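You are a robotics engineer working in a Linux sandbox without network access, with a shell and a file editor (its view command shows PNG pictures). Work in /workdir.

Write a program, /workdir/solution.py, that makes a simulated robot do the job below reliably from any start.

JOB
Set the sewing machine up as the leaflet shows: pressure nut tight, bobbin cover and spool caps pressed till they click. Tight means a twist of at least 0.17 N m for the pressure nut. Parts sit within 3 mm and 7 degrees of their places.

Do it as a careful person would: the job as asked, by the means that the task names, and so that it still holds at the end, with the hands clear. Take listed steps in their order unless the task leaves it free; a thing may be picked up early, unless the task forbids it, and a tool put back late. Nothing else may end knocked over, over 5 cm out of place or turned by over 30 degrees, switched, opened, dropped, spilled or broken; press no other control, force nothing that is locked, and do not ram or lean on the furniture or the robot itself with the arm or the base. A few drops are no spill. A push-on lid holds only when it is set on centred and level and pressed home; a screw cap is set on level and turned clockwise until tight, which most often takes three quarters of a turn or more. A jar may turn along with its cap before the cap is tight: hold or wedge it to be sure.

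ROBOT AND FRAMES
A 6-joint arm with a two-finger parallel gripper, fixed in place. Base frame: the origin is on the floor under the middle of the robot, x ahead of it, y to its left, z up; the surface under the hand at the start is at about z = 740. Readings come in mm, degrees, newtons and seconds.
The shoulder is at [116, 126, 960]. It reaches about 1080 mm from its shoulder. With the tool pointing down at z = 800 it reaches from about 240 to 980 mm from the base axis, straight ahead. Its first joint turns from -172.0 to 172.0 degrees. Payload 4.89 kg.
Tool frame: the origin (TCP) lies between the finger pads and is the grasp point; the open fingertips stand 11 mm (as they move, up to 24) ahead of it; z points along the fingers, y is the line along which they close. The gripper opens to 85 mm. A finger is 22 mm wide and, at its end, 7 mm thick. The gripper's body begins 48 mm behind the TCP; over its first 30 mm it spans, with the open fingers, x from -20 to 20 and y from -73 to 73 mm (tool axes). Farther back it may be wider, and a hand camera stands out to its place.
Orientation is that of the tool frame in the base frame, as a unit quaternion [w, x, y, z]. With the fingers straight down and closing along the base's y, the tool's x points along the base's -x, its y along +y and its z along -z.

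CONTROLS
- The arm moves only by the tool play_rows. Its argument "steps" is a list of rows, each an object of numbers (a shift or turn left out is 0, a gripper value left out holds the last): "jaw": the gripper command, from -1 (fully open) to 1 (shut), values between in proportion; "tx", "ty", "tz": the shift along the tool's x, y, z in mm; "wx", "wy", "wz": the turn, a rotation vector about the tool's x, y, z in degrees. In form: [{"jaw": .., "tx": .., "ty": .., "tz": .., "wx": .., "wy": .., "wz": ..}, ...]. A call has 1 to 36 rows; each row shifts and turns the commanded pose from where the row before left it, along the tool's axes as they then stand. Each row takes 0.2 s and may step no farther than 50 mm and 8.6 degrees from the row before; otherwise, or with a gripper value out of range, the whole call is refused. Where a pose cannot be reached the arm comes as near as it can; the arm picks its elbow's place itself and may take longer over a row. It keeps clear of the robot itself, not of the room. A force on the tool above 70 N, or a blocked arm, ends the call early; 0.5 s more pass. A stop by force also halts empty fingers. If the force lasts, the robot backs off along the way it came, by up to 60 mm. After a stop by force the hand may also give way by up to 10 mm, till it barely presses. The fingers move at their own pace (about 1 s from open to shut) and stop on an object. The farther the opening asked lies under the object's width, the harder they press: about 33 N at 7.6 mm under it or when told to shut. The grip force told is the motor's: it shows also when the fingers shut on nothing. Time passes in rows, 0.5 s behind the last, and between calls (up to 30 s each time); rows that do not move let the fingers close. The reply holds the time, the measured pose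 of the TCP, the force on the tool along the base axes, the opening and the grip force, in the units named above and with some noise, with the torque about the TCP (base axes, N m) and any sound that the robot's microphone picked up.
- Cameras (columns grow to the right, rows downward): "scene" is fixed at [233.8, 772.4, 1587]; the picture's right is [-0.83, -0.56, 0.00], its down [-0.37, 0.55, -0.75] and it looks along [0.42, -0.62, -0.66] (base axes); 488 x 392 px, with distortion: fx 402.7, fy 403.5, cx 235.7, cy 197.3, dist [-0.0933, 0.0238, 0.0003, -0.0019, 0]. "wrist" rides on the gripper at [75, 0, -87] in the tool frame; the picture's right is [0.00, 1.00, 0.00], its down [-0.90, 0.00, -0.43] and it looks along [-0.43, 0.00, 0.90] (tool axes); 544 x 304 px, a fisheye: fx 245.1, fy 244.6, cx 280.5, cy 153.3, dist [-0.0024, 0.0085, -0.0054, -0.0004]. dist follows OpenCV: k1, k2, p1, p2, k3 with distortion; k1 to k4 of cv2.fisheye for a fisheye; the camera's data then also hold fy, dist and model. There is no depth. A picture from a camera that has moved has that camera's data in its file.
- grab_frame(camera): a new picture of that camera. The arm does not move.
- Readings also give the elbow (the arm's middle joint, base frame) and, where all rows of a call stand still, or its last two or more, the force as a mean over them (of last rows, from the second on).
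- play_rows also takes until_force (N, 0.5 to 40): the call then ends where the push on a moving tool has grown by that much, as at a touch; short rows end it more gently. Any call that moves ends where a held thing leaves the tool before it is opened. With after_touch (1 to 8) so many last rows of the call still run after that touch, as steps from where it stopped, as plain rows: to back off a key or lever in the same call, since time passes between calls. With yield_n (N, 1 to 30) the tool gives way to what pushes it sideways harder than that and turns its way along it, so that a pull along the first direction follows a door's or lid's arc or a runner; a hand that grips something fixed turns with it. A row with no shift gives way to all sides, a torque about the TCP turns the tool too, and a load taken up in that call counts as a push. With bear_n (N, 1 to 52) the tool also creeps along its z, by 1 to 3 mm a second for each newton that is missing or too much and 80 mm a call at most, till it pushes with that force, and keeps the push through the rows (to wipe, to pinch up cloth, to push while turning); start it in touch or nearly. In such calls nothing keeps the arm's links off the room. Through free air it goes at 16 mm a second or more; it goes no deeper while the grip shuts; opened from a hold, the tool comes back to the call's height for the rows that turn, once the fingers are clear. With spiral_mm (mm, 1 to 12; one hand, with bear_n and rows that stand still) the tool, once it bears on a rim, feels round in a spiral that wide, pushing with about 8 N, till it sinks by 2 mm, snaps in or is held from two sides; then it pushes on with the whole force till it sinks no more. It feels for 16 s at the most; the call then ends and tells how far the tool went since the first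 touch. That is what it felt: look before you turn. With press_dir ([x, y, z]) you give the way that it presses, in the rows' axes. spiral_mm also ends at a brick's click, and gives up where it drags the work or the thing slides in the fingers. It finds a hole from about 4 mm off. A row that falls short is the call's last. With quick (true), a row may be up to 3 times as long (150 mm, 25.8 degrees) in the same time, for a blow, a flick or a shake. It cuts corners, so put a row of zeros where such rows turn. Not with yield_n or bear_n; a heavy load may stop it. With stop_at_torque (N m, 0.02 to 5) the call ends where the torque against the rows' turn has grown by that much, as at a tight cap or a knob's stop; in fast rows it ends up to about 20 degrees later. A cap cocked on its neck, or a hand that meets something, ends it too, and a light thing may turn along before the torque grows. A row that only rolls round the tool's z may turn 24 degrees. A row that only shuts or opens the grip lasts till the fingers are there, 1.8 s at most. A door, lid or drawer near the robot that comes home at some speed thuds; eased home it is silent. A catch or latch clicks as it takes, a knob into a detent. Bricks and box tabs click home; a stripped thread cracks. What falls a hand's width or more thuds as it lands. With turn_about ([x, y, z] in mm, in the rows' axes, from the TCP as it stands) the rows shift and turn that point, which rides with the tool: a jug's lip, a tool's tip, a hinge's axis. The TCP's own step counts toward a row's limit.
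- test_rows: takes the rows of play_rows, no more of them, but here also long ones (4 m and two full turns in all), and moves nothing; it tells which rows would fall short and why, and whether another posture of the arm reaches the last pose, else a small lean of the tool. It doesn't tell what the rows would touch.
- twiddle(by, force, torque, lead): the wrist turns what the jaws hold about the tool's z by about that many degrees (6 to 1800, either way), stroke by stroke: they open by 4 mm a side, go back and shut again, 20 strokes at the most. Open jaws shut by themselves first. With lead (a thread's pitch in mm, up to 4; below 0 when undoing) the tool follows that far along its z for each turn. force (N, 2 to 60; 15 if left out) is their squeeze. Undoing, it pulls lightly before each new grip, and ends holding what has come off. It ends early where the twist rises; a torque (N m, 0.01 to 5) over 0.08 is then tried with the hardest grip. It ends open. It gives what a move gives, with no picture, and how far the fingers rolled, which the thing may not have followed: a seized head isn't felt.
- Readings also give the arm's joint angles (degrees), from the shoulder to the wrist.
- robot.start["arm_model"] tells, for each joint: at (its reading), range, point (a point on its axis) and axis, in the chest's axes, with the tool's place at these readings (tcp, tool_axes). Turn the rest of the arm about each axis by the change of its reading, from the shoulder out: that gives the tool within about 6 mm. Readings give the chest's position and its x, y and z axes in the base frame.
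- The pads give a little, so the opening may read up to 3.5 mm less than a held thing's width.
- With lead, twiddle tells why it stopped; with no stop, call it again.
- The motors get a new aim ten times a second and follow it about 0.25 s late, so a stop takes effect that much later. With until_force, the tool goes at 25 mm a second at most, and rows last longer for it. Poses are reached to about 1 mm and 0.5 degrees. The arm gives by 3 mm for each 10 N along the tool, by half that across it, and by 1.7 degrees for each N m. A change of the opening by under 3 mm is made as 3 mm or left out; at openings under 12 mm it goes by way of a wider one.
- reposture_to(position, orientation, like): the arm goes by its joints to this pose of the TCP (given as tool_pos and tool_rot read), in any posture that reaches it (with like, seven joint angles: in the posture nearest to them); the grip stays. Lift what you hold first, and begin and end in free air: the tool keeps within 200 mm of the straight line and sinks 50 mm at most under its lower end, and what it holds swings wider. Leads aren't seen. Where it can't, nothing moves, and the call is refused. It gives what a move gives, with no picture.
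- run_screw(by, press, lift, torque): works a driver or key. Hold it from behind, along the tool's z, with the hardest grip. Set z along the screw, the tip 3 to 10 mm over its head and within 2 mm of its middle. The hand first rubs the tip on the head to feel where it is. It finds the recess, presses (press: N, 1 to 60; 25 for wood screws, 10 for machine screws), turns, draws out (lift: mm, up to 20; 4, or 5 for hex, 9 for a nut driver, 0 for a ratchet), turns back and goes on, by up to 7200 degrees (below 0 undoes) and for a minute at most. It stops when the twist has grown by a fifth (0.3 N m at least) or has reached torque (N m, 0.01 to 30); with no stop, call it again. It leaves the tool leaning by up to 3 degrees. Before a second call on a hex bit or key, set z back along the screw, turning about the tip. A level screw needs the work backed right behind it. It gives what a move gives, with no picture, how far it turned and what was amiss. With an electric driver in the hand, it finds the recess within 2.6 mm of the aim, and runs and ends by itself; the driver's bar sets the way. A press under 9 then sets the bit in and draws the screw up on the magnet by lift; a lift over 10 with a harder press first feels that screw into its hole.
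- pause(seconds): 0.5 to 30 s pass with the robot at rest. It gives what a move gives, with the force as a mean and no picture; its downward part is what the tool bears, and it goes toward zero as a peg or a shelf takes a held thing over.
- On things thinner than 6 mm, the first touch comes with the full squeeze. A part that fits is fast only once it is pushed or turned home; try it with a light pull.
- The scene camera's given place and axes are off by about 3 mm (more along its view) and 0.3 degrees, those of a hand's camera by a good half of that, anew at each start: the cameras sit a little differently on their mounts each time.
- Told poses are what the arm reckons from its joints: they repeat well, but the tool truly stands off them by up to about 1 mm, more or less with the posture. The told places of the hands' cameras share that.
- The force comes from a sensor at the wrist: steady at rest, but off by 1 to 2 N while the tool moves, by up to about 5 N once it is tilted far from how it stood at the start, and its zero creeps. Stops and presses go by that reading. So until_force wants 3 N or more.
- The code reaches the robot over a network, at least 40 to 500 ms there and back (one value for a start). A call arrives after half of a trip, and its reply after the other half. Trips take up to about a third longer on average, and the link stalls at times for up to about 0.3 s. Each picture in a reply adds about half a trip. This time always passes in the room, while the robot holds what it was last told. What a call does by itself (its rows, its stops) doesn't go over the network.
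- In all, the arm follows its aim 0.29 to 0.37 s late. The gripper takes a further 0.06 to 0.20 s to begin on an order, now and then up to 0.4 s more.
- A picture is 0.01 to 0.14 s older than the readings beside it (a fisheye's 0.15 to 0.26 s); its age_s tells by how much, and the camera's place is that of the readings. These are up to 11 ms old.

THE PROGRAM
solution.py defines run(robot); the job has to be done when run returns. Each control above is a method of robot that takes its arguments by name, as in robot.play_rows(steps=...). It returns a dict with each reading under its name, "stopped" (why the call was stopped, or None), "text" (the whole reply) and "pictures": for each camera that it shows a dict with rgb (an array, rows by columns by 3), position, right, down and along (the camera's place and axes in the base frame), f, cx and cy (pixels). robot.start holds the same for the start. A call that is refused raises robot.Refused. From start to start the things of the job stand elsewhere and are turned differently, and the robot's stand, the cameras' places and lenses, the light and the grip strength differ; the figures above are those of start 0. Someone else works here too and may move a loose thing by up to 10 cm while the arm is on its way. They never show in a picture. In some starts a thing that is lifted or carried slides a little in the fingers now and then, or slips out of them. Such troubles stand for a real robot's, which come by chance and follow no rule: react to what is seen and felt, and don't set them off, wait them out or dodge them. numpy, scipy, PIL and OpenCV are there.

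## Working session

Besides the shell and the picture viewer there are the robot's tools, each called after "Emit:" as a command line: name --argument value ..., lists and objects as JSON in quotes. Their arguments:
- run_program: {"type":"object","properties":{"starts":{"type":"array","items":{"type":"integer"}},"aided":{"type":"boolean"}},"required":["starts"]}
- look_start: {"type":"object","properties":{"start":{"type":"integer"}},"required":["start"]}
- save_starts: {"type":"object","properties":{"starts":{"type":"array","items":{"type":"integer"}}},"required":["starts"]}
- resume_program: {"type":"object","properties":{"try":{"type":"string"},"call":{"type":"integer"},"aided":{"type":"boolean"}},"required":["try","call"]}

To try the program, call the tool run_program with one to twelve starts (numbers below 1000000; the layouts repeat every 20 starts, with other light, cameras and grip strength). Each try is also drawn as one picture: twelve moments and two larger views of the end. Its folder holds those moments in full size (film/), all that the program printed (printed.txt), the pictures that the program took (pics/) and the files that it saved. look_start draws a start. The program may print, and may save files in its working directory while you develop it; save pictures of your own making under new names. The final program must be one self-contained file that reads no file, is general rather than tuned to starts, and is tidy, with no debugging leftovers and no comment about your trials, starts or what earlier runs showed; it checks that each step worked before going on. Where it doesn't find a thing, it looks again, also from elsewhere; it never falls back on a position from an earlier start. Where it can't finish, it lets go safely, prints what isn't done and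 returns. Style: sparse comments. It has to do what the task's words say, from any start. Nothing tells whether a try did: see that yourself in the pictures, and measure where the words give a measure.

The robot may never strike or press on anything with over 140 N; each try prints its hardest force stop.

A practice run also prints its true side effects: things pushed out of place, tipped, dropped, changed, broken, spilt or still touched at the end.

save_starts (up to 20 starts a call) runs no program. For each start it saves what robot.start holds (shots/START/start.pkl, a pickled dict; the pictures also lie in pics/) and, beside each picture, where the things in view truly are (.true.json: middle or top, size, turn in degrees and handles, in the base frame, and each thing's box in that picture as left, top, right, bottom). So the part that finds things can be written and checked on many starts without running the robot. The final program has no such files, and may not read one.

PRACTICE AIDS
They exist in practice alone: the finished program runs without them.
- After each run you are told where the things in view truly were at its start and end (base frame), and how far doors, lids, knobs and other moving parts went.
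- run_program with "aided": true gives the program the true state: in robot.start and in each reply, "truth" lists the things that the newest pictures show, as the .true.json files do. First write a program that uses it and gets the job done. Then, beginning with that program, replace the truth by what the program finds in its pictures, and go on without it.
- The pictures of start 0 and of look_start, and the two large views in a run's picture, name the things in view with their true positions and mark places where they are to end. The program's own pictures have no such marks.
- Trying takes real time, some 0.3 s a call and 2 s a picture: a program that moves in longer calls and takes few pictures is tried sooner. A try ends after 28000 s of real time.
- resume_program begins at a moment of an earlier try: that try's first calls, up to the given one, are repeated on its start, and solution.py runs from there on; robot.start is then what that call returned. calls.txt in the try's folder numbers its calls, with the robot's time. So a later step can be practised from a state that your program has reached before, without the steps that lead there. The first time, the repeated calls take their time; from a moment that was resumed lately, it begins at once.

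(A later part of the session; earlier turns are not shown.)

```bash
cd /workdir && cat src/vision.py src/find.py
```

```text
# ---------------------------------------------------------------- seeing

MOUNT = Pose((75, 0, -87), rot(LEFT, -25.5) @ rot(UP, 90))
# From log red, green and blue to brightness, red against green, and green against blue.
OPPONENTS = np.float32([[0.3, 0.55, 0.15], [1, -1, 0], [0, 1, -1]])


def sample(image, pixels):
    shape = pixels.shape[:-1] + image.shape[2:]
    if not pixels.size:
        return np.zeros(shape)
    grid = np.asarray(pixels, np.float32).reshape(-1, pixels.shape[-2], 2)
    return cv2.remap(image, grid, None, cv2.INTER_LINEAR, borderMode=cv2.BORDER_REPLICATE).reshape(shape)


def doubled(directions):
    x, y = directions.T
    return np.stack([x * x - y * y, 2 * x * y], 1)


def ramp(value, no, yes):
    return np.clip(2 * (value - no) / (yes - no) - 1, -1, 1)


class Picture(View):
    def __init__(self, pic):
        super().__init__(pic)
        self.told = Pose(self.pos, self.axes)
        self.tone = np.log(cv2.GaussianBlur(np.float32(self.rgb), (0, 0), 0.6) + 20) @ OPPONENTS.T
        hue = cv2.GaussianBlur(self.tone[..., 1:], (0, 0), 0.8)
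        self.contrast = np.dstack([self.tone[..., 0], hue * np.float32([2, 1.2])])
        rows, columns = np.mgrid[:self.rgb.shape[0], :self.rgb.shape[1]]
        self.pixels = np.dstack([columns, rows])[::2, ::2] + 0.5
        self.hide([])

    def correct(self, correction):
        camera = self.told @ correction
        self.pos, self.axes = camera.p, camera.R

    def hide(self, things):
        """Note how far the camera sees at each pixel, given the solids in its way and their poses."""
        depth = np.where(norm((self.pixels - self.centre) / self.focal) < 1.06, 5000.0, 0)
        depth[[0, -1]] = depth[:, [0, -1]] = 0
        rays = self.rays(self.pixels)
        for solid, pose in things:
            depth = np.minimum(depth, solid.hit(pose.local(self.pos), rays @ pose.R).reshape(depth.shape))
        self.depth = cv2.erode(np.float32(depth), np.ones((3, 3)))

    def sees(self, points, pixels):
        cells = np.clip((pixels + 0.5) / 2, 0, np.array(self.depth.shape[::-1]) - 1).astype(int)
        return norm(points - self.pos) < self.depth[cells[..., 1], cells[..., 0]] + 6

    @cached_property
    def grain(self):
        """The direction of the edge at each pixel as a doubled angle, fading where there is none."""
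        dx, dy = [cv2.Scharr(self.contrast, -1, k, 1 - k, scale=1 / 32) for k in (1, 0)]
        xx, yy, xy = (dx * dx).sum(2), (dy * dy).sum(2), (dx * dy).sum(2)
        scale = 0.7 * (xx + yy) + 0.5 * cv2.GaussianBlur(xx + yy, (0, 0), 1.5) + 0.025 ** 2
        return np.dstack([xx - yy, 2 * xy]) / scale[..., None]

    def paint(self, mat):
        """Rate each pixel from -1 to 1 for each paint, with the mat's colour as the white balance."""
        light, red, yellow = np.moveaxis(self.tone - np.float32(mat), 2, 0)
        cool = red - 1.15 * yellow  # nil on both the mat and the table
        shade = cv2.GaussianBlur(light, (0, 0), 4) - light
        sheen = 0.25 * abs(shade) + np.maximum(cool, 0) + np.clip(0.1 - abs(red - 0.1), 0, 0.04)
        tests = {"grey": [ramp(cool, 0, 0.08), ramp(red, 0.23, 0.15), ramp(light, -0.95, -0.55)],
                 "black": [ramp(cool - 0.1 * light, 0.07, 0.14), ramp(abs(red), 0.22, 0.12), ramp(light, -0.1, -0.45)],
                 "brass": [ramp(yellow - 0.9 * red, 0.06, 0.3), ramp(yellow, 0.1, 0.3)],
                 "teal": [ramp(red, 0, -0.2)],
                 "pink": [ramp(red, 0.25, 0.5), ramp(yellow, -0.05, -0.2)],
                 "red": [ramp(red, 0.3, 0.6), ramp(abs(yellow), 0.22, 0.12)],
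                 "wood": [ramp(red, 0.05, 0.3), ramp(yellow, 0.04, 0.25), ramp(yellow, 0.55, 0.4)],
                 "chrome": [ramp(sheen, 0.01, 0.11), ramp(abs(red - 0.1), 0.2, 0.12), ramp(yellow, 0.3, 0.2)],
                 "bare": [ramp(red, -0.08, 0.03)],
                 "hole": [ramp(shade, -0.02, 0.15)]}
        self.paints = {name: np.float32(np.min(values, 0)) for name, values in tests.items()}


class Trace:
    """A solid's visible edges as they fall in one picture."""

    def __init__(self, view, solid, pose):
        points, tangents = solid.outline(pose.local(view.pos))
        points, tangents = pose(points), tangents @ pose.R.T
        seen = view.sees(points, view.project(points))
        points, tangents = points[seen], tangents[seen]
        self.view, self.points, self.share = view, points, seen.mean()
        across = unit(np.cross(points - view.pos, tangents))
        self.pixels, ahead, aside = view.project([points, points + tangents / 10, points + across / 10])
        self.normals = unit((ahead - self.pixels)[:, ::-1] * [1, -1])
        self.pull = across * 10 * ((aside - self.pixels) * self.normals).sum(1, keepdims=True)

    def slopes(self, frame):
        """Pixels across the edge for each mm of shift and degree of turn in the frame."""
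        return np.hstack([self.pull @ frame.R, np.radians(np.cross(self.points - frame.p, self.pull)) @ frame.R])

    def steps(self, reach):
        """The clearest colour steps across each edge point: their offsets and weights."""
        offsets = np.arange(-reach - 1, reach + 1.1, 0.5)
        profile = sample(self.view.contrast, self.pixels[:, None] + offsets[:, None] * self.normals[:, None])
        rise = ndimage.gaussian_filter1d(norm(profile[:, 2:] - profile[:, :-2]), 0.8, axis=1)
        before, peak, after = rise[:, :-2], rise[:, 1:-1], rise[:, 2:]
        weight = np.where((peak > before) & (peak >= after), peak ** 2 / (peak ** 2 + 0.05 ** 2), 0)
        weight *= np.sqrt(peak / (ndimage.maximum_filter1d(peak, 13, axis=1) + 1e-6))
        where = offsets[2:-2] + np.clip(0.25 * (after - before) / np.maximum(2 * peak - before - after, 1e-6), -1, 1)
        best = np.argsort(-weight, 1)[:, :4]
        return np.take_along_axis(where, best, 1), np.take_along_axis(weight, best, 1)


def matches(offsets, weights, expected, blur):
    likely = weights * np.exp(-0.5 * ((offsets - expected[:, None]) / blur) ** 2) + 1e-12
    total = likely.sum(1)
    return (likely * offsets).sum(1) / total, total / (total + 0.25)


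def adjust(slopes, offsets, weights, leeway, so_far, reach):
    """The change of the unknowns that brings the edges onto the steps, within their leeway."""
    change = np.zeros(len(leeway))
    stiffness = 1 / np.square(leeway)
    for blur in np.geomspace(reach / 2, max(reach / 6, 0.6), 7):
        goal, trust = matches(offsets, weights, slopes @ change, blur)
        weighted = slopes.T * trust / (1 + blur ** 2)
        change = np.linalg.solve(weighted @ slopes + np.diag(stiffness), weighted @ goal - stiffness * so_far)
    return change


def nudge(change):
    return Pose(change[:3], turned(np.radians(change[3:])))


def fit(views, solid, pose, leeway, reaches=(4, 2), frame=None):
    """Fit a pose to the pictures' edges; leeway is in mm and degrees along and about the frame's axes."""
    frame = frame or Pose(pose.p)
    body, so_far = frame.inverse @ pose, np.zeros(6)
    for reach in reaches:
        traces = [Trace(view, solid, frame @ body) for view in views]
        change = adjust(*joined((trace.slopes(frame), *trace.steps(reach)) for trace in traces), leeway, so_far, reach)
        frame, so_far = frame @ nudge(change), so_far + change
    return frame @ body


def agreement(views, solid, pose):
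    """How well the solid's visible edges lie along the pictures' edges; 1 at best."""
    traces = [Trace(view, solid, pose) for view in views]
    grain, normals = joined((sample(trace.view.grain, trace.pixels), trace.normals) for trace in traces)
    return (grain * doubled(normals)).sum() / (len(grain) + 1)


def calibrate(views, board, machine):
    """Fit the hand camera's seat on its mount together with the poses of the board and the machine."""
    poses, so_far = [Pose(), board, machine], np.zeros(18)
    leeway = [3, 3, 4, 0.3, 0.3, 0.3] + 2 * [20, 20, 5, 0.002, 0.002, 3]
    for reach in 10, 6, 4, 2, 2:
        rows = []
        for view, (k, solid) in product(views, ((1, BOARD), (2, MACHINE))):
            trace = Trace(view, solid, poses[k])
            slopes = np.zeros((len(trace.points), 3, 6))
            slopes[:, 0], slopes[:, k] = -trace.slopes(Pose(view.pos, view.axes)), trace.slopes(poses[k])
            rows.append((slopes.reshape(-1, 18), *trace.steps(reach)))
        change = adjust(*joined(rows), leeway, so_far, reach)
        poses, so_far = [pose @ nudge(part) for pose, part in zip(poses, change.reshape(3, 6))], so_far + change
        for view in views:
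            view.correct(poses[0])
            if reach == 6:
                view.hide([(fingers(view.opening), view.tool), (MACHINE, poses[2])])
    return poses


def likeness(views, solid, pose, shifts=np.zeros((1, 3))):
    """How well the pictures show the solid, by edges and by paint, for each shift of the pose; 1 at best."""
    middle = pose(solid.hull.mean(0))
    size = norm(pose(solid.hull) - middle).max() * 1.2 + 1.5
    grid = np.dstack(np.meshgrid(*[np.linspace(-size, size, 22)] * 2)).reshape(-1, 2)
    total, weights, shown = np.zeros(len(shifts)), 1e-12, 0
    for view in views:
        trace = Trace(view, solid, pose)
        if trace.share < 0.3:
            continue
        moves = np.float32(view.project(middle + shifts) - view.project(middle))[:, None]
        thin = slice(None, None, 1 + len(trace.pixels) // 130)
        grain = sample(view.grain, np.float32(trace.pixels[thin]) + moves)
        edges = np.tensordot(grain, doubled(trace.normals[thin])) / grain.shape[1]

        points = middle + grid @ turned(swing(unit(view.pos - middle)))[:, :2].T
        pixels = np.float32(view.project(points))
        eye, rays = pose.local(view.pos), (points - view.pos) @ pose.R
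        hits = np.array([piece.hit(eye, rays) for piece in solid.pieces])
        on = hits.min(0) < np.inf
        spots = eye + rays * np.where(on, hits.min(0), 1)[:, None]
        seen = view.sees(pose(spots), pixels)
        patches = {}
        for k, piece in enumerate(solid.pieces):
            mine = seen & on & (hits.argmin(0) == k)
            bore_shows = piece.bore > 0 and piece.paint not in ("black", "red")
            hole = mine & (norm(spots[:, :2]) < piece.bore + 0.2) & bore_shows
            for paint, mask in (piece.paint, mine & ~hole), ("hole", hole):
                if paint and mask.any():
                    patches[paint] = patches.get(paint, False) | mask
        around = seen & ~on & cv2.dilate(np.uint8(on).reshape(22, 22), np.ones((5, 5))).astype(bool).ravel()
        colours, shares = 0, 1e-9
        for paint, mask in patches.items():
            rating = sample(view.paints[paint], pixels[mask] + moves).mean(1)
            if paint not in ("hole", "wood") and around.any():
                rating -= np.maximum(sample(view.paints[paint], pixels[around] + moves), 0).mean(1)
            share = mask.sum() / (mask.sum() + 20)
            colours, shares = colours + share * rating, shares + share
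        weight = trace.share ** 2 / norm(middle - view.pos) ** 2
        total, weights = total + weight * (0.65 * edges + 0.35 * colours / shares), weights + weight
        shown += trace.share
    return total / weights * min(0.4 + shown, 1)


def likeness_beside(views, solid, pose):
    """The best likeness next to the pose; it is high where the picture only shows some long edge."""
    ways = spokes(8) @ rot(UP, np.degrees(np.arctan2(pose.axis[1], pose.axis[0]))).T
    return likeness(views, solid, pose, ways * np.ptp(pose(solid.hull) @ ways.T, axis=0)[:, None]).max()


def level_grid(half_x, half_y, pitch):
    return np.dstack(np.meshgrid(spaced(-half_x, half_x, pitch), spaced(-half_y, half_y, pitch), 0, indexing="ij"))


def best_shift(views, solid, pose, reach):
    shifts = level_grid(reach, reach, reach / 5.9).reshape(-1, 3)
    scores = likeness(views, solid, pose, shifts)
    return scores.max(), pose + shifts[scores.argmax()]


def find_board(views, level):
    """The green mat on the wooden table, with its front toward the robot; None if it doesn't show."""
    points = level_grid(900, 1300, 6) + [500, 0, level]
    mat = table = 0
    for view in views:
        pixels = view.project(points)
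        light, red, yellow = np.moveaxis(sample(view.tone, pixels), 2, 0)
        known = view.sees(points, pixels) & (light > 4.4)
        mat = mat + known * np.minimum(ramp(red + yellow, 0.4, 0.25), ramp(1.15 * yellow - red, 0.05, 0.15))
        table = table + known * ramp(red + yellow, 0.2, 0.4)
    patch, found = level_grid(500, 500, 6), []
    for yaw in range(0, 180, 3):
        R = rot(UP, yaw)
        off = (abs(patch @ R)[..., :2] - MAT.high[:2]).max(2)
        bands = (mat, (off < 0) & (off > -50)), (table, (off > 0) & (off < 40))
        votes = sum(cv2.filter2D(np.float32(image).clip(-1, 1), -1, band / band.sum(), borderType=cv2.BORDER_CONSTANT)
                    for image, band in bands)
        found.append((votes.max() / 2, yaw, Pose(points.reshape(-1, 3)[votes.argmax()], R)))
    votes, _, board = max(found)
    LOG("board votes", float(votes))  # DEV
    if board.R[:, 0] @ board.p < 0:
        board = board @ Pose(R=rot(UP, 180))
    return fit(views, Solid(MAT), board, [10, 10, 0.3, 0.01, 0.01, 3], (8, 4)) if votes > 0.4 else None


def mat_colour(views, board):
    points = board(level_grid(135, 410, 12).reshape(-1, 3))
    seen = [sample(view.tone, view.project(points))[view.sees(points, view.project(points))] for view in views]
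    return np.median(np.concatenate(seen), 0)


FLAT, LYING, LEANING = (4, 4, 0.03, 0.01, 0.01, 15), (4, 4, 0.2, 0.3, 0.3, 15), (4, 4, 2, 8, 8, 15)
STOOD = 0.15, 0.15, 0.05, 0.15, 0.15, 0.01
ODD = 0.05  # the doubt about a way of lying that only a fall would lead to


@dataclass(eq=False)
class Part:
    kind: Kind
    pose: Pose
    score: float = 0.0
    seated: bool = False

    @property
    def middle(self):
        return self.kind.middle(self.pose)

    def overlaps(self, other):
        return min(a.kind.solid.distance(a.pose.local(b.middle)) for a, b in ((self, other), (other, self))) < 4


class Scene:
    """What stands where."""

    def __init__(self, board):
        self.board = self.machine = board
        self.leaflet = board @ Pose((160, 275, TABLE_Z), rot(LEFT, 30))  # as near as it can stand, till it is seen
        self.parts = []

    def find_leaflet(self, views):
        guesses = [self.board @ Pose((x, y, TABLE_Z), rot(UP, yaw) @ rot(LEFT, 30))
                   for x, y, yaw in product((200, 245), (245, 300), range(-16, 17, 8))]
        pose = max((fit(views, LEAFLET, guess, [15, 25, 0.1, 0.01, 0.01, 4], (24, 12, 6, 3)) for guess in guesses),
                   key=lambda pose: likeness(views, LEAFLET, pose)[0])
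        LOG("leaflet", self.board.local(pose.p), likeness(views, LEAFLET, pose))  # DEV
        if likeness(views, LEAFLET, pose)[0] > 0.45:
            self.leaflet = pose

    def support(self, points):
        """The points dropped onto the table, the mat or the machine's bed."""
        def over(box, pose):
            return (abs(pose.local(points)[..., :2]) < box.high[:2]).all(-1)

        base, bed = MACHINE.pieces[:2]
        z = np.select([over(bed, self.machine), over(base, self.machine), over(MAT, self.board)],
                      [BED_Z, base.high[2], 0], TABLE_Z)
        return points * [1, 1, 0] + (z + self.board.p[2])[..., None] * UP

    def rests(self, kind, spot):
        """The ways for a part to lie at a spot, each as a pose, a leeway and a doubt."""
        def laid(R, z):
            return kind.laid(R) + [*spot[:2], z]

        x, y, _ = self.board.local(spot)
        for at, z in STANDS.get(kind, []):
            if np.hypot(x - at[0], y - at[1]) < 12:
                return [(self.board @ Pose((*at, z)), STOOD, -0.15)]
        beyond, outward = max((abs(x) - MAT.high[0], AHEAD * np.sign(x)),
                              (abs(y) - MAT.high[1], LEFT * np.sign(y)), key=first)
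        outward = self.board.R @ outward
        floors = np.unique(self.support(spot + np.outer([-1, 0, 1], outward) * (kind.radius + 4))[:, 2])
        turns = [rot(UP, yaw) for yaw in ([0] if kind.round else range(0, 180, 15))]
        ways = [(laid(R, z), FLAT, ODD * (kind is PIN)) for R, z in product(turns, floors)]
        if kind.height < 20:
            if -8 < beyond < kind.radius + 8:
                ways += [(laid(rot(np.cross(UP, outward), tilt) @ R, floors[0]), LEANING, 0.02)
                         for tilt, R in product((28, 43) if kind.round else [20], turns)]
            ways += ([(laid(rot(side, 25), floors[-1]), LEANING, 0.08) for side in spokes(6)] if kind.round else
                     [(laid(R, floors[-1] + 6), LEANING, 0.03) for R in turns])
        if kind is PIN:
            ways += [(laid(rot(side, 77), floors[0]), LEANING, ODD) for side in spokes(36)]
        if kind is COVER:
            ways += [(laid(R @ rot(LEFT, tilt), z), LEANING, ODD)
                     for R, z, tilt in product(turns, floors, (160, 180, 200))]
        elif not kind.reversible:
            ways += [(laid(rot(LEFT, 180), z), FLAT, ODD) for z in floors]
        if kind not in (COVER, FELT):
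            sides = spokes(36 if kind is PIN else 16)
            tilt, leeway = (119, LEANING) if kind is CAP else (90, LYING)
            ways += [(laid(rot(side, tilt), z), leeway, 0 if kind in SPOOLS else ODD + 0.01)
                     for side, z in product(sides[:len(sides) // (1 + kind.reversible)], floors)]
        return ways

    def unrest(self, kind, pose):
        """By how many mm a part would sink in, or lack support on some side."""
        points = pose(kind.solid.hull)
        flat = self.board.local(points)
        gaps = np.min([flat[:, 2] - TABLE_Z, BOARD.distance(flat), MACHINE.distance(self.machine.local(points))], 0)
        sides = (points - kind.middle(pose)) @ spokes(8).T > -3
        return max(-gaps.min(), *[gaps[side].min() - 1 for side in sides.T])

    def among_edges(self, point):
        """Whether the machine, the leaflet or the table's rim is near; their edges can look like a lying rod."""
        above = point + np.outer(range(0, 260, 20), UP)
        return (MACHINE.distance(self.machine.local(point)) < 20 or self.board.local(point)[0] < -230
                or LEAFLET.distance(self.leaflet.local(above)).min() < 30)

    def shows(self, view, spot):
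        return view.sees(spot, view.project(spot)) and all(
            part.kind.solid.hit(part.pose.local(view.pos), [spot - view.pos] @ part.pose.R) > 1
            for part in self.parts if norm(part.middle - spot) < 70)

    def examine(self, kind, spot, views, thorough):
        """The best account of what lies at the spot as a part of that kind."""
        views = [view for view in views if self.shows(view, spot)]
        views = sorted(views, key=lambda view: norm(view.pos - spot))[:3]
        tried = [(*best_shift(views, kind.solid, pose, 1 if leeway is STOOD else 8 + kind.height / 4), leeway, doubt)
                 for pose, leeway, doubt in self.rests(kind, spot) if thorough or doubt < ODD]
        best, reaches = Part(kind, Pose(spot), -1), (5, 3, 2) if kind.round else (7, 5, 3, 2)
        for way in {t[2:] for t in tried}:
            for score, pose, leeway, doubt in sorted((t for t in tried if t[2:] == way), key=first)[-2:]:
                if score > 0.08:
                    pose = fit(views, kind.solid, pose, leeway, reaches, Pose(kind.middle(pose)))
                    if leeway is not STOOD:
                        doubt += np.clip(0.05 * (self.unrest(kind, pose) - 1), 0, 0.25)
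                        if "chrome" in kind.paints:
                            doubt += max(likeness_beside(views, kind.solid, pose) - 0.1, 0)
                            doubt += 0.25 * (leeway is not FLAT and self.among_edges(kind.middle(pose)))
                    score = likeness(views, kind.solid, pose)[0] - doubt
                    if kind is COVER and pose.axis[2] < 0:
                        score = min(score, 0.7)  # its plain underside matches its top as well
                    best = max(best, Part(kind, pose, score), key=by_score)
        return best

    def search(self, kind, views, centre, spans, count, thorough=False):
        """Parts of a kind within the spans round the centre, the likeliest first; known parts are passed over."""
        points = self.support(centre + level_grid(*np.add(spans, 50), 2.5) @ self.board.R.T)
        points += UP * 0.7 * min(kind.height, kind.width)
        votes, weights = 0, 1e-12
        for view in views:
            pixels = view.project(points)
            weight = view.sees(points, pixels) / norm(points - view.pos) ** 3
            rating = np.max([sample(view.paints[paint], pixels) for paint in kind.paints], 0)
            votes, weights = votes + weight * np.maximum(rating, 0), weights + weight
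        blobs = ndimage.white_tophat(ndimage.grey_closing(votes / weights, 3), int(kind.radius) + 7)
        blobs = np.subtract(*[cv2.GaussianBlur(blobs, (0, 0), max(kind.radius, 6) * k) for k in (0.2, 0.5)])
        peaks = (blobs == ndimage.maximum_filter(blobs, 7)) & (blobs > 0.02)
        if "chrome" in kind.paints:
            peaks &= abs(MAT.distance(self.board.local(points) * [1, 1, 0]) - 4) > 3.9
        spots = [self.board((*at, z + 10)) for at, z in STANDS.get(kind, [])]
        spots = [spot for spot in [*spots, *points[peaks][np.argsort(-blobs[peaks])]]
                 if (abs((spot - centre) @ self.board.R)[:2] < spans).all()
                 and all(part.kind.solid.distance(part.pose.local(spot)) > 4 for part in self.parts)]
        found = [self.examine(kind, spot, views, thorough) for spot in spots[:count]]
        return sorted((part for part in found if not any(map(part.overlaps, self.parts))), key=by_score, reverse=True)

    def take_stock(self, wanted, views):
        """Look all over the board for the wanted kinds, and note those that are found."""
        wanted = list(wanted)
        for count, batch in ((4, [CASE, NUT, FELT, *SPOOLS]), (10, [COVER, FULL_BOBBIN, EMPTY_BOBBIN, CAP]),
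                             (2, [PIN]), (12, [SPRING])):
            found = [part for kind in batch if kind in wanted
                     for part in self.search(kind, views, self.board.p, (230, 500), count)]
            for part in sorted(found, key=by_score, reverse=True):
                plausible = part.score > part.kind.convincing / 2 and not any(map(part.overlaps, self.parts))
                if plausible and part.kind in wanted:
                    wanted.remove(part.kind)
                    self.parts.append(part)
            self.rivals = getattr(self, "rivals", []) + found  # DEV

    def refresh(self, view, busy):
        """Follow up the loose parts, but for the busy one, that the picture no longer shows where they were."""
        for part in [part for part in self.parts if not part.seated and part is not busy and part.kind is not PIN]:
            self.parts.remove(part)
            if (norm(part.middle - view.pos) < 260 and self.shows(view, part.middle)
                    and Trace(view, part.kind.solid, part.pose).share > 0.8
                    and likeness([view], part.kind.solid, part.pose)[0] < 0.15):
                found = self.search(part.kind, [view], part.middle, (120, 120), 3)
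                LOG("gone", part.kind.name, *[np.r_[f.middle, f.score] for f in found[:1]])  # DEV
                part = next((other for other in found if other.score > part.kind.convincing), part)
            self.parts.append(part)
```

```bash
cd /workdir && cat src/arm.py src/plan.py src/devlog.py
```

```text
# ---------------------------------------------------------------- the arm

GIVE = 0.4  # mm that the arm yields for each newton
MAST = -65, -150  # a post on the robot's own stand


class Setback(Exception):
    """A step went wrong in a way that another attempt may mend."""


class GiveUp(Exception):
    """The job can't go on."""


class Links:
    """Where the arm's links lie for a tool pose, elbow up and wrist outward."""

    def __init__(self, start):
        model = start["arm_model"]
        point, axis = np.array(model["point"]), np.array(model["axis"])
        self.chest = Pose(start["chest position"], np.array(start["chest axes"]).T)
        self.base = np.array([*point[0, :2], point[1, 2]])
        self.sideways = (point - self.base) @ axis[1]
        flat = point - np.outer(self.sideways, axis[1])
        self.upper, self.fore = norm(flat[3] - flat[1]), norm(flat[4] - flat[3])
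        self.wrist = abs((point[6] - point[5]) @ axis[5])
        self.hand = abs((model["tcp"] - point[5]) @ axis[6])

    def solve(self, pose):
        """The tool's heading by its joints, the slack to their limits, and spheres on the links; None out of reach."""
        tool = self.chest.inverse @ pose
        hub = tool.p - self.hand * tool.axis - self.base
        if norm(hub[:2]) < 250:
            return None
        bearing = np.arctan2(hub[1], hub[0]) - np.arcsin(self.sideways[5] / norm(hub[:2]))
        out, side, _ = turned(UP * bearing).T
        forward = unit(np.cross(tool.axis, side))
        inner = hub - self.wrist * forward
        reach = np.hypot(inner @ out, inner[2])
        roll = np.degrees(np.arctan2(tool.R[:, 1] @ forward, -tool.R[:, 0] @ forward))
        slack = min(self.upper + self.fore - 10 - reach, reach - 205, 166 - abs(roll),
                    100 * (0.8 - abs(tool.axis @ side)))
        if slack < -9:
            return None
        rise = np.arctan2(inner[2], inner @ out) + np.arccos(
            (self.upper ** 2 + reach ** 2 - self.fore ** 2) / (2 * self.upper * reach))
        elbow = self.upper * (np.cos(rise) * out + np.sin(rise) * UP) + self.sideways[3] * side
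        outer = inner + (self.sideways[4] - self.sideways[5]) * side
        end = outer + 12 * unit(outer - elbow)
        limbs = [(elbow, end, 18, 64), *[(elbow + k * side, outer + k * side, 16, 57) for k in (-25, 25)],
                 (outer, inner, 7, 51), (inner - 22 * forward, hub + 8 * forward, 7, 51),
                 (hub - 22 * tool.axis, hub + 40 * tool.axis, 4, 51), (elbow, elbow + 150 * side, 5, 85)]
        spheres, radii = joined((self.base + a + np.outer(np.arange(count) / (count - 1), b - a), [radius] * count)
                                for a, b, count, radius in limbs)
        slack = min(slack, 3 * (norm(spheres[:18, :2] - MAST).min() - 78))
        return np.degrees(bearing) - roll, slack, self.chest(spheres), radii

    def between(self, a, b, step, turn=8.0):
        """Poses from a (left out) to b, turning the way that the last joint allows."""
        ends = []
        for pose in a, b:
            lean = swing(-pose.axis)
            x = turned(-lean) @ pose.R[:, 0]
            yaw = np.degrees(np.arctan2(-x[1], -x[0]))
            solved = self.solve(pose)
            near = solved[0] if solved else np.degrees(np.arctan2(pose.p[1], pose.p[0])) - 12
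            ends.append(np.array([*pose.p, *lean, near + (yaw - near + 180) % 360 - 180]))
        change = ends[1] - ends[0]
        count = int(max(norm(change[:3]) / step, (np.degrees(norm(change[3:6])) + abs(change[6])) / turn)) + 1
        return [Pose(s[:3], turned(s[3:6]) @ down(s[6])) for s in np.linspace(*ends, count + 1)[1:]]


class Arm:
    def __init__(self, robot):
        self.robot = robot
        self.links = Links(robot.start)
        self.sounds = ""
        self.read(robot.start)
        self.aim = self.pose
        self.jaw = -1.0
        camera = View(robot.start["pictures"]["wrist"])
        mount = self.pose.inverse @ Pose(camera.pos, camera.axes)
        self.mount = MOUNT if max(mount.gap(MOUNT)) < 1.5 else mount

    def read(self, reply):
        self.reply = reply
        self.pose = Pose(reply["tool_pos"], Rotation.from_quat(np.roll(reply["tool_rot"], -1)).as_matrix())
        self.opening = int(np.clip(round(reply["grip_width"]), 0, 85))
        self.force = np.array(reply["contact_force"])
        self.sounds += str(reply.get("heard", ""))
        LOG("reply", self, reply)  # DEV
        return reply["stopped"]

    def rows(self, poses):
        changes = [a.inverse @ b for a, b in zip([self.aim] + poses, poses)]
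        rows = [[*change.p, *Rotation.from_matrix(change.R).as_rotvec(degrees=True), self.jaw] for change in changes]
        return [dict(zip(("tx", "ty", "tz", "wx", "wy", "wz", "jaw"), map(float, row))) for row in rows]

    def play(self, poses, **options):
        """Run through the poses, a row each; returns why it stopped early, or None."""
        for begin in range(0, len(poses), 36):
            batch = poses[begin:begin + 36]
            stopped = self.read(self.robot.play_rows(steps=self.rows(batch), **options))
            self.aim = batch[-1]
            off, askew = self.aim.gap(self.pose)
            if stopped or off > 15 + 0.5 * norm(self.force) or askew > 4:
                self.aim = self.pose
                return stopped or "the arm fell short"
        return None

    def through(self, waypoints, step, turn):
        return [pose for a, b in zip([self.aim] + waypoints, waypoints)
                for pose in self.links.between(a, b, step, turn) + [b]]

    def reaches(self, waypoints):
        LOG("call")  # DEV
        reply = self.robot.test_rows(steps=self.rows(self.through(waypoints, 120, 25)[:36]))
        return "would fall short" not in reply["text"]

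    def follow(self, waypoints, step=45, rest=2):
        stopped = self.play(self.through(waypoints, step, 8) + waypoints[-1:] * rest)
        if not stopped and self.aim.gap(self.pose)[0] > 2.5:
            self.aim = self.pose
            stopped = self.play(waypoints[-1:] * (1 + rest))
        if stopped or self.aim.gap(self.pose)[0] > 4:
            self.aim = self.pose
            raise Setback(stopped or "the arm fell short")

    def shift(self, shift, step=12):
        self.follow([self.aim + shift], step, 0)

    def feel(self, shift, force, step):
        """Move straight until the push has grown by the force; returns whether it has."""
        stopped = self.play(self.links.between(self.aim, self.aim + shift, step), until_force=force)
        if stopped and "force" not in stopped:
            raise Setback(stopped)
        return bool(stopped)

    def bear(self, force, rows, **options):
        """Push straight down with the force, then ease off; returns why it ended early, or None."""
        stopped = self.read(self.robot.play_rows(steps=[{"jaw": self.jaw}] * rows, bear_n=force,
                                                 press_dir=(-UP @ self.aim.R).tolist(), **options))
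        self.aim = self.pose + -UP * GIVE * max(self.force[2], 0)
        self.ease_off()
        return stopped

    def ease_off(self):
        self.play([self.pose] * 2)

    def open_to(self, opening, wait=True):
        self.jaw = float(np.clip(1 - opening / 42.5, -1, 1))
        if wait:
            self.read(self.robot.play_rows(steps=[{"jaw": self.jaw}] * 2))

    def look(self):
        """A hand-camera picture; its camera also tells the tool's pose more finely than the readings do."""
        reply = self.robot.grab_frame(camera="wrist")
        view = Picture(reply["pictures"]["wrist"])
        view.tool, view.opening = view.told @ self.mount.inverse, self.opening
        self.aim = view.tool
        LOG("look", self, reply)  # DEV
        return view


# ---------------------------------------------------------------- planning

STANDOFF, HOVER, LOOSE = 42, 22, 5


@dataclass(eq=False)
class Plan:
    take: Pose  # the tool at the grasp
    held: Part  # the part in the tool's frame
    opening: float
    direct: bool  # on to the seat, or first to a free spot for a better grip

    @property
    def standoff(self):
        return self.take + -STANDOFF * self.take.axis


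class World(Scene):
    """How the arm gets round what stands there."""

    def __init__(self, board, links):
        super().__init__(board)
        self.links = links
        self.failed = []

    def seat(self, step, z, spin=90):
        return self.machine @ Pose((*step.at, z), rot(UP, spin))

    def room(self, tool, opening, target=None, held=None, fine=1):
        """Room to spare round the arm in mm, below 0 where it would touch; room at the fingertips counts fine times."""
        solved = self.links.solve(tool)
        if solved is None:
            return -99.0
        points, keep = hand_points(round(opening))
        spheres = [(tool(points), keep), solved[2:]]
        if held:
            spheres.append(((tool @ held.pose)(held.kind.solid.hull), np.ones(len(held.kind.solid.hull))))
        points, keep = joined(spheres)
        flat = self.board.local(points)
        clutter = 25 * ((abs(flat[:, :2]) > MAT.high[:2] + 60).any(1) & (keep > 1))
        if (flat[:, 2] - keep - clutter).min() < TABLE_Z or BOARD.clearance(flat, keep, 1.0).min() < 0:
            return -1.0
        gaps = np.minimum(LEAFLET.clearance(self.leaflet.local(points), keep + 6),
                          MACHINE.clearance(self.machine.local(points), keep))
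        for part in self.parts:
            near = norm(points - part.middle) - keep < 60
            if near.any():
                gap = part.kind.solid.distance(part.pose.local(points[near])) - keep[near]
                if part is not target:
                    gaps[near] = np.minimum(gaps[near], gap - (0 if part.seated else 1.5))
                elif gap.min() < 0:
                    return gap.min()
        return min((gaps * np.where(keep > 1, 1, fine)).min(), solved[1])

    def room_along(self, tool, shift, opening, target, fine=1):
        """The least room on a short straight move, up to 10 mm."""
        room = 10
        for length in spaced(0, norm(shift), 26):
            room = min(room, self.room(tool + length * unit(shift), opening, target, fine=fine))
            if room < 0:
                break
        return room

    def wriggle(self, pose, z, clear):
        """Small shifts and leans that lead from a pose up to a height and into easy reach."""
        moves = [(2, 1), *product((0, 1, 3, 4), (-1, 1))]
        frontier, seen = [(0, (0,) * 5, [pose])], set()
        while frontier and len(seen) < 60:
            frontier.sort(key=first)
            _, steps, way = frontier.pop(0)
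            if steps in seen or len(way) > 1 and not clear(*way[-2:]):
                continue
            seen.add(steps)
            if len(way) > 1 and way[-1].p[2] >= z and self.links.solve(way[-1])[1] > 20:
                return way[1:]
            for axis, sign in moves:
                after = tuple(n + sign * (k == axis) for k, n in enumerate(steps))
                there = Pose(pose.p + 25 * np.array(after[:3]), turned(np.radians([*after[3:], 0]) * 7) @ pose.R)
                slack = (self.links.solve(there) or (0, -99))[1]
                if slack > 0:
                    cost = max(z - there.p[2], 0) + 2 * max(30 - slack, 0) + 4 * len(way)
                    frontier.append((cost, after, way + [there]))
        return []

    def route(self, start, goal, opening, held=None):
        """Ways from start to goal, as lists of waypoints."""
        ends = [self.room(pose, opening, held=held) for pose in (start, goal)]

        def clear(a, b):
            for pose in self.links.between(a, b, 18, 12):
                wanted = min(12, *[min(room, 12) - 2 + 0.08 * max(norm(pose.p - end.p) - 40, 0)
                                   for room, end in zip(ends, (start, goal))])
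                if self.room(pose, opening, held=held) < max(wanted, min(ends[0] - 2, 0)):
                    return False
            return True

        def climb(pose, z):
            top = Pose([*pose.p[:2], max(z, pose.p[2])], turned(-swing(-pose.axis)) @ pose.R)
            if self.room(top, opening, held=held) > 10:
                for bend in Pose(top.p, pose.R), pose + UP * min(top.p[2] - pose.p[2], 30):
                    if clear(pose, bend) and clear(bend, top):
                        return [bend, top]
            way, short = self.wriggle(pose, z, clear), [pose]
            while way:
                k = next(k for k in reversed(range(len(way))) if k == 0 or clear(short[-1], way[k]))
                way, short = way[k + 1:], short + [way[k]]
            return short[1:]

        if ends[1] < 0:
            return
        if norm((start.p - goal.p)[:2]) < 160 and clear(start, goal):
            yield [goal]
        for height in 120, 215, 300, 350, 410:
            up = climb(start, self.board.p[2] + height)
            back = up and climb(goal, self.board.p[2] + height)
            if back and clear(up[-1], back[-1]):
                way = [start, *up, *back[::-1], goal]
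                yield [b for a, b in zip(way, way[1:]) if max(a.gap(b)) > 0.01]

    def awkwardness(self, tool, leaning=0.7):
        """A cost for leaning and for twisting the wrist; infinite out of reach and where it went wrong before."""
        solved = self.links.solve(tool)
        if solved is None or solved[1] < 4 or any(off < 60 and askew < 12 for off, askew in map(tool.gap, self.failed)):
            return np.inf
        return leaning * angle(tool.axis, -UP) + abs(solved[0] - np.degrees(np.arctan2(tool.p[1], tool.p[0]))) / 15

    def viewpoints(self, point, headings, heights):
        """Tool poses that show the point from nearby, the best first."""
        for height, pitch, heading in product(heights, (0, 18, -18, 35, -35), headings):
            R = self.board.R @ down(heading) @ rot(LEFT, -pitch)
            tool = Pose(point - R[:, 2] * height, R)
            eye = self.machine.local(tool(MOUNT.p))
            if (self.awkwardness(tool) < np.inf and self.room(tool, 85) > 10
                    and MACHINE.hit(eye, self.machine.local([point]) - eye) > 0.9):
                yield tool

    def delivery(self, held, goals, rise, target=None):
        """The goal that a held part is lowered to and left at most easily, with its cost; (inf, None) if none."""
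        options = [(cost + self.awkwardness(goal @ held.pose.inverse + rise * UP), goal) for cost, goal in goals]
        best = np.inf, None
        for cost, goal in sorted(options, key=first):
            if cost >= best[0]:
                break
            room = self.room_along(goal @ held.pose.inverse, rise * UP, held.kind.width + LOOSE, target, 8)
            if room >= 0:
                best = min(best, (cost + 3 * (10 - room), goal), key=first)
        return best

    def to_seat(self, held, step, target=None, short=0):
        spins = range(0, 360, 15) if step.kind.round else (90, 270)
        return self.delivery(held, [(0, self.seat(step, step.release + short, spin)) for spin in spins],
                             step.hover - step.release, target)

    def handy(self, spot):
        """Whether the arm can come straight down on a spot in most headings."""
        solved = [self.links.solve(Pose(spot + 24 * UP, down(yaw))) for yaw in range(0, 360, 90)]
        _, slack, spheres, radii = max(filter(None, solved), key=itemgetter(1), default=(0, 0, None, None))
        return slack > 15 and min(FITTED.clearance(self.machine.local(spheres), radii).min(),
                                  LEAFLET.clearance(self.leaflet.local(spheres), radii).min()) > 12

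    def to_free_spot(self, held, near, target=None):
        """A place on the mat to set a held part down on, as upright as the grip allows."""
        kind = held.kind
        spots = self.board(level_grid(100, 390, 26).reshape(-1, 3))
        flat, others = self.board.local(spots), [part for part in self.parts if part is not target]
        free = np.min([MACHINE.distance(self.machine.local(spots)) - 25, 880 - norm(spots[:, :2]),
                       *[piece.distance(flat) for piece in BOARD.pieces[1:]],
                       *[part.kind.solid.distance(part.pose.local(spots)) for part in others]], 0)
        costs = norm(spots - near) / 30 + np.maximum(kind.radius + 32 - free, 0)
        best = list(islice((k for k in np.argsort(costs) if free[k] > kind.radius + 8 and self.handy(spots[k])), 4))
        for tilt, fall in product(kind.stances, (0, 5)):
            R = min(rot(LEFT, tilt), rot(LEFT, -tilt), key=lambda R: R[2] @ held.pose.R[2])
            foot = kind.laid(R) + fall * UP
            goals = [(costs[k], Pose(spots[k], rot(UP, spin)) @ foot) for k, spin in product(best, range(0, 360, 30))]
            cost, goal = self.delivery(held, goals, HOVER, target)
            if goal:
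                return cost + 2 * tilt + 10 * fall, goal
        return np.inf, None

    def plan(self, part, step, like=None):
        """The easiest way to take a part toward its seat, or None."""
        kind, options = part.kind, []
        pose, tilt = part.pose, angle(part.pose.axis, UP)
        if kind.round and 3 < tilt < 177:
            level = unit(np.cross(UP, pose.axis))
            pose = Pose(pose.p, np.stack([np.cross(level, pose.axis), level, pose.axis], 1))
        if kind is COVER and tilt > 90:
            kind, pose = UPTURNED_COVER, kind.flipped(pose)
        elif kind is CAP and tilt > 90:
            kind = TOPPLED_CAP
        elif tilt > 135 and not kind.reversible:
            kind = replace(kind, holds=[(kind.height - height, depth) for height, depth in kind.holds])
        poses = [pose, kind.flipped(pose)] if kind.reversible else [pose]
        # Of a part that has toppled off the mat, the end toward the mat is its foot.
        poses.sort(key=lambda pose: MAT.distance(self.board.local(pose.p) * [1, 1, 0]) - 100 * pose.axis[2])
        pitches = [0] + [sign * pitch for pitch in (11, 20, 30, 45, 60, 75, 90, 128) for sign in (1, -1)]
        for (rank, (height, depth)), pitch, aside in product(enumerate(kind.holds), pitches, (0, 6.5, -6.5)):
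            R = down(0) @ rot(LEFT, -pitch)
            grip = Pose(height * UP - R @ [aside, 0, fingertip(kind.width) - depth], R)
            held = Part(kind, grip.inverse)
            for (flip, pose), spin in product(enumerate(poses), range(0, 360, 15 if kind.round else 180)):
                take = pose @ Pose(R=rot(UP, spin)) @ grip
                on_its_head = kind.reversible and pose.axis[2] < -0.5
                at_low_corner = aside * take.R[2, 0] < -1
                if take.axis[2] < -0.6 and not on_its_head and (at_low_corner or not aside):
                    cost = 0.8 * abs(pitch) + 8 * rank + 5 * abs(aside) + 90 * flip + 0.7 * angle(take.axis, -UP)
                    cost += 60 * abs(take.R[2, 1]) + (like is not None and 10 * (take.gap(like.take)[1] > 7))
                    options.append((cost, take, held, abs(pitch) <= kind.max_pitch and (tilt + 4) % 90 < 8))

        @lru_cache(None)
        def onward(held, direct):
            cost = self.to_seat(held, step, part)[0] if direct else np.inf
            return (cost, True) if cost < np.inf else (70 + self.to_free_spot(held, part.middle, part)[0], False)

        best = np.inf, None
        for cost, take, held, direct in sorted(options, key=first):
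            if cost >= best[0]:
                break
            cost += self.awkwardness(take, leaning=0)
            for extra in (14, 7) if cost < best[0] else ():
                room = self.room_along(take, -STANDOFF * take.axis, kind.width + extra, part, 3)
                if room >= 0 and self.room_along(take, 25 * UP, kind.width + 3, part) >= 0:
                    further, direct = onward(held, direct)
                    total = cost + further + 3 * (10 - room) + 2 * (14 - extra)
                    best = min(best, (total, Plan(take, held, kind.width + extra, direct)), key=first)
                    break
        return best[1]


import pickle, time
_S = dict(n=0, calls=0, truth=None, file=None)
def _say(*a):
    if _S["file"] is None:
        _S["file"] = open("log.txt", "w", buffering=1)
    print(*a, file=_S["file"])
def LOG(what, arm=None, reply=None, *more):
    if what == "reply":
        _S["calls"] += 1
        extra = {k: v for k, v in reply.items() if k not in ("text", "truth", "pictures", "tool_pos", "tool_rot", "contact_force", "moment", "grip_width", "grip_force", "time", "joint angles", "elbow", "chest position", "chest axes", "arm_model", "stopped", "mean force") and "allow" not in k and "stopped in" not in k}
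        _say("   .%d t%.0f" % (_S["calls"] - 1, reply["time"]), reply["tool_pos"], "F", reply["contact_force"], "w", reply["grip_width"], reply["grip_force"], (reply["stopped"] or "").split("; the comm")[0].replace("the force on the tool changed by as much as was asked", "touch"), extra or "")
    elif what == "part":
        part = reply
        T = [t for t in _S["truth"] or [] if t["name"] == part.kind.name]
        t = min(T, key=lambda t: norm(part.middle - t["centre"]), default=None)
        _say("  >", arm, part.kind.name, part.middle.round(1), "tilt %.1f score %.2f" % (angle(part.pose.axis, UP), part.score), *[np.round(m, 2) for m in more], *(["TRUE off", ((t["centre"] - part.middle) @ (_S["axes"] if "held" in arm else np.eye(3))).round(1), "tilt", t["tilt"]] if t else []))
    elif what == "job":
        INJECT(arm)
    elif what == "save":
        pickle.dump(reply, open(arm + ".pkl", "wb"))
    elif what == "call":
        _S["calls"] += 1
    elif what == "look":
        _S["calls"] += 1
        _S["n"] += 1
        _S["truth"] = reply.get("truth")
        _S["axes"] = np.stack([np.cross(arm.aim.R[:, 1], UP), arm.aim.R[:, 1], UP], 1)
        r = {k: v for k, v in arm.reply.items() if k not in ("pictures", "truth")}
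        r["truth"] = reply.get("truth")
        pic = dict(list(reply["pictures"].values())[0])
        pic["rgb"] = cv2.imencode(".png", pic["rgb"])[1]
        pickle.dump((r, pic), open("s%03d.pkl" % _S["n"], "wb"))
        _say("   pic", _S["n"], "cpu %.0f" % time.process_time())
    else:
        _say("  >", what, *[np.round(m, 2) if isinstance(m, (float, np.ndarray, tuple)) else m for m in (arm, reply, *more) if m is not None])
np.set_printoptions(suppress=True)
def VEC(p):
    return np.r_[p.p, Rotation.from_matrix(p.R).as_rotvec(degrees=True)]
DROPS = []
def INJECT(job):
    if not DROPS or "truth" not in job.robot.start:
        return
    rng = np.random.default_rng(int(abs(job.robot.start["pictures"]["scene"]["cx"]) * 1000))
    todo = [k for k in KINDS if k.name in DROPS or "all" in DROPS]
    arm, follow = job.arm, job.arm.follow
    def dropping(waypoints, step=45, rest=2):
        if job.held and job.held.kind in todo and step == 35:
            todo.remove(job.held.kind)
            poses = arm.through(waypoints, step, 8)
            rows = arm.rows(poses[:rng.integers(min(5, len(poses)), min(len(poses), 21) + 1)])
            jaw = arm.jaw
            for row in rows[-2:]:
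                row["jaw"] = 1 - (job.held.kind.width + 5) / 42.5
            arm.read(job.robot.play_rows(steps=rows))
            arm.aim = poses[len(rows) - 1]
            arm.open_to((1 - jaw) * 42.5)
            LOG("INJECTED", job.world.board.local(arm.pose.p).round())
            raise Setback("injected drop")
        follow(waypoints, step, rest)
    arm.follow = dropping
    do = job.do
    def going_on(step):
        try:
            do(step)
        except GiveUp as e:
            print("GAVE UP", e)
            LOG("GAVEUP")
            job.withdraw(step)
    job.do = going_on
```

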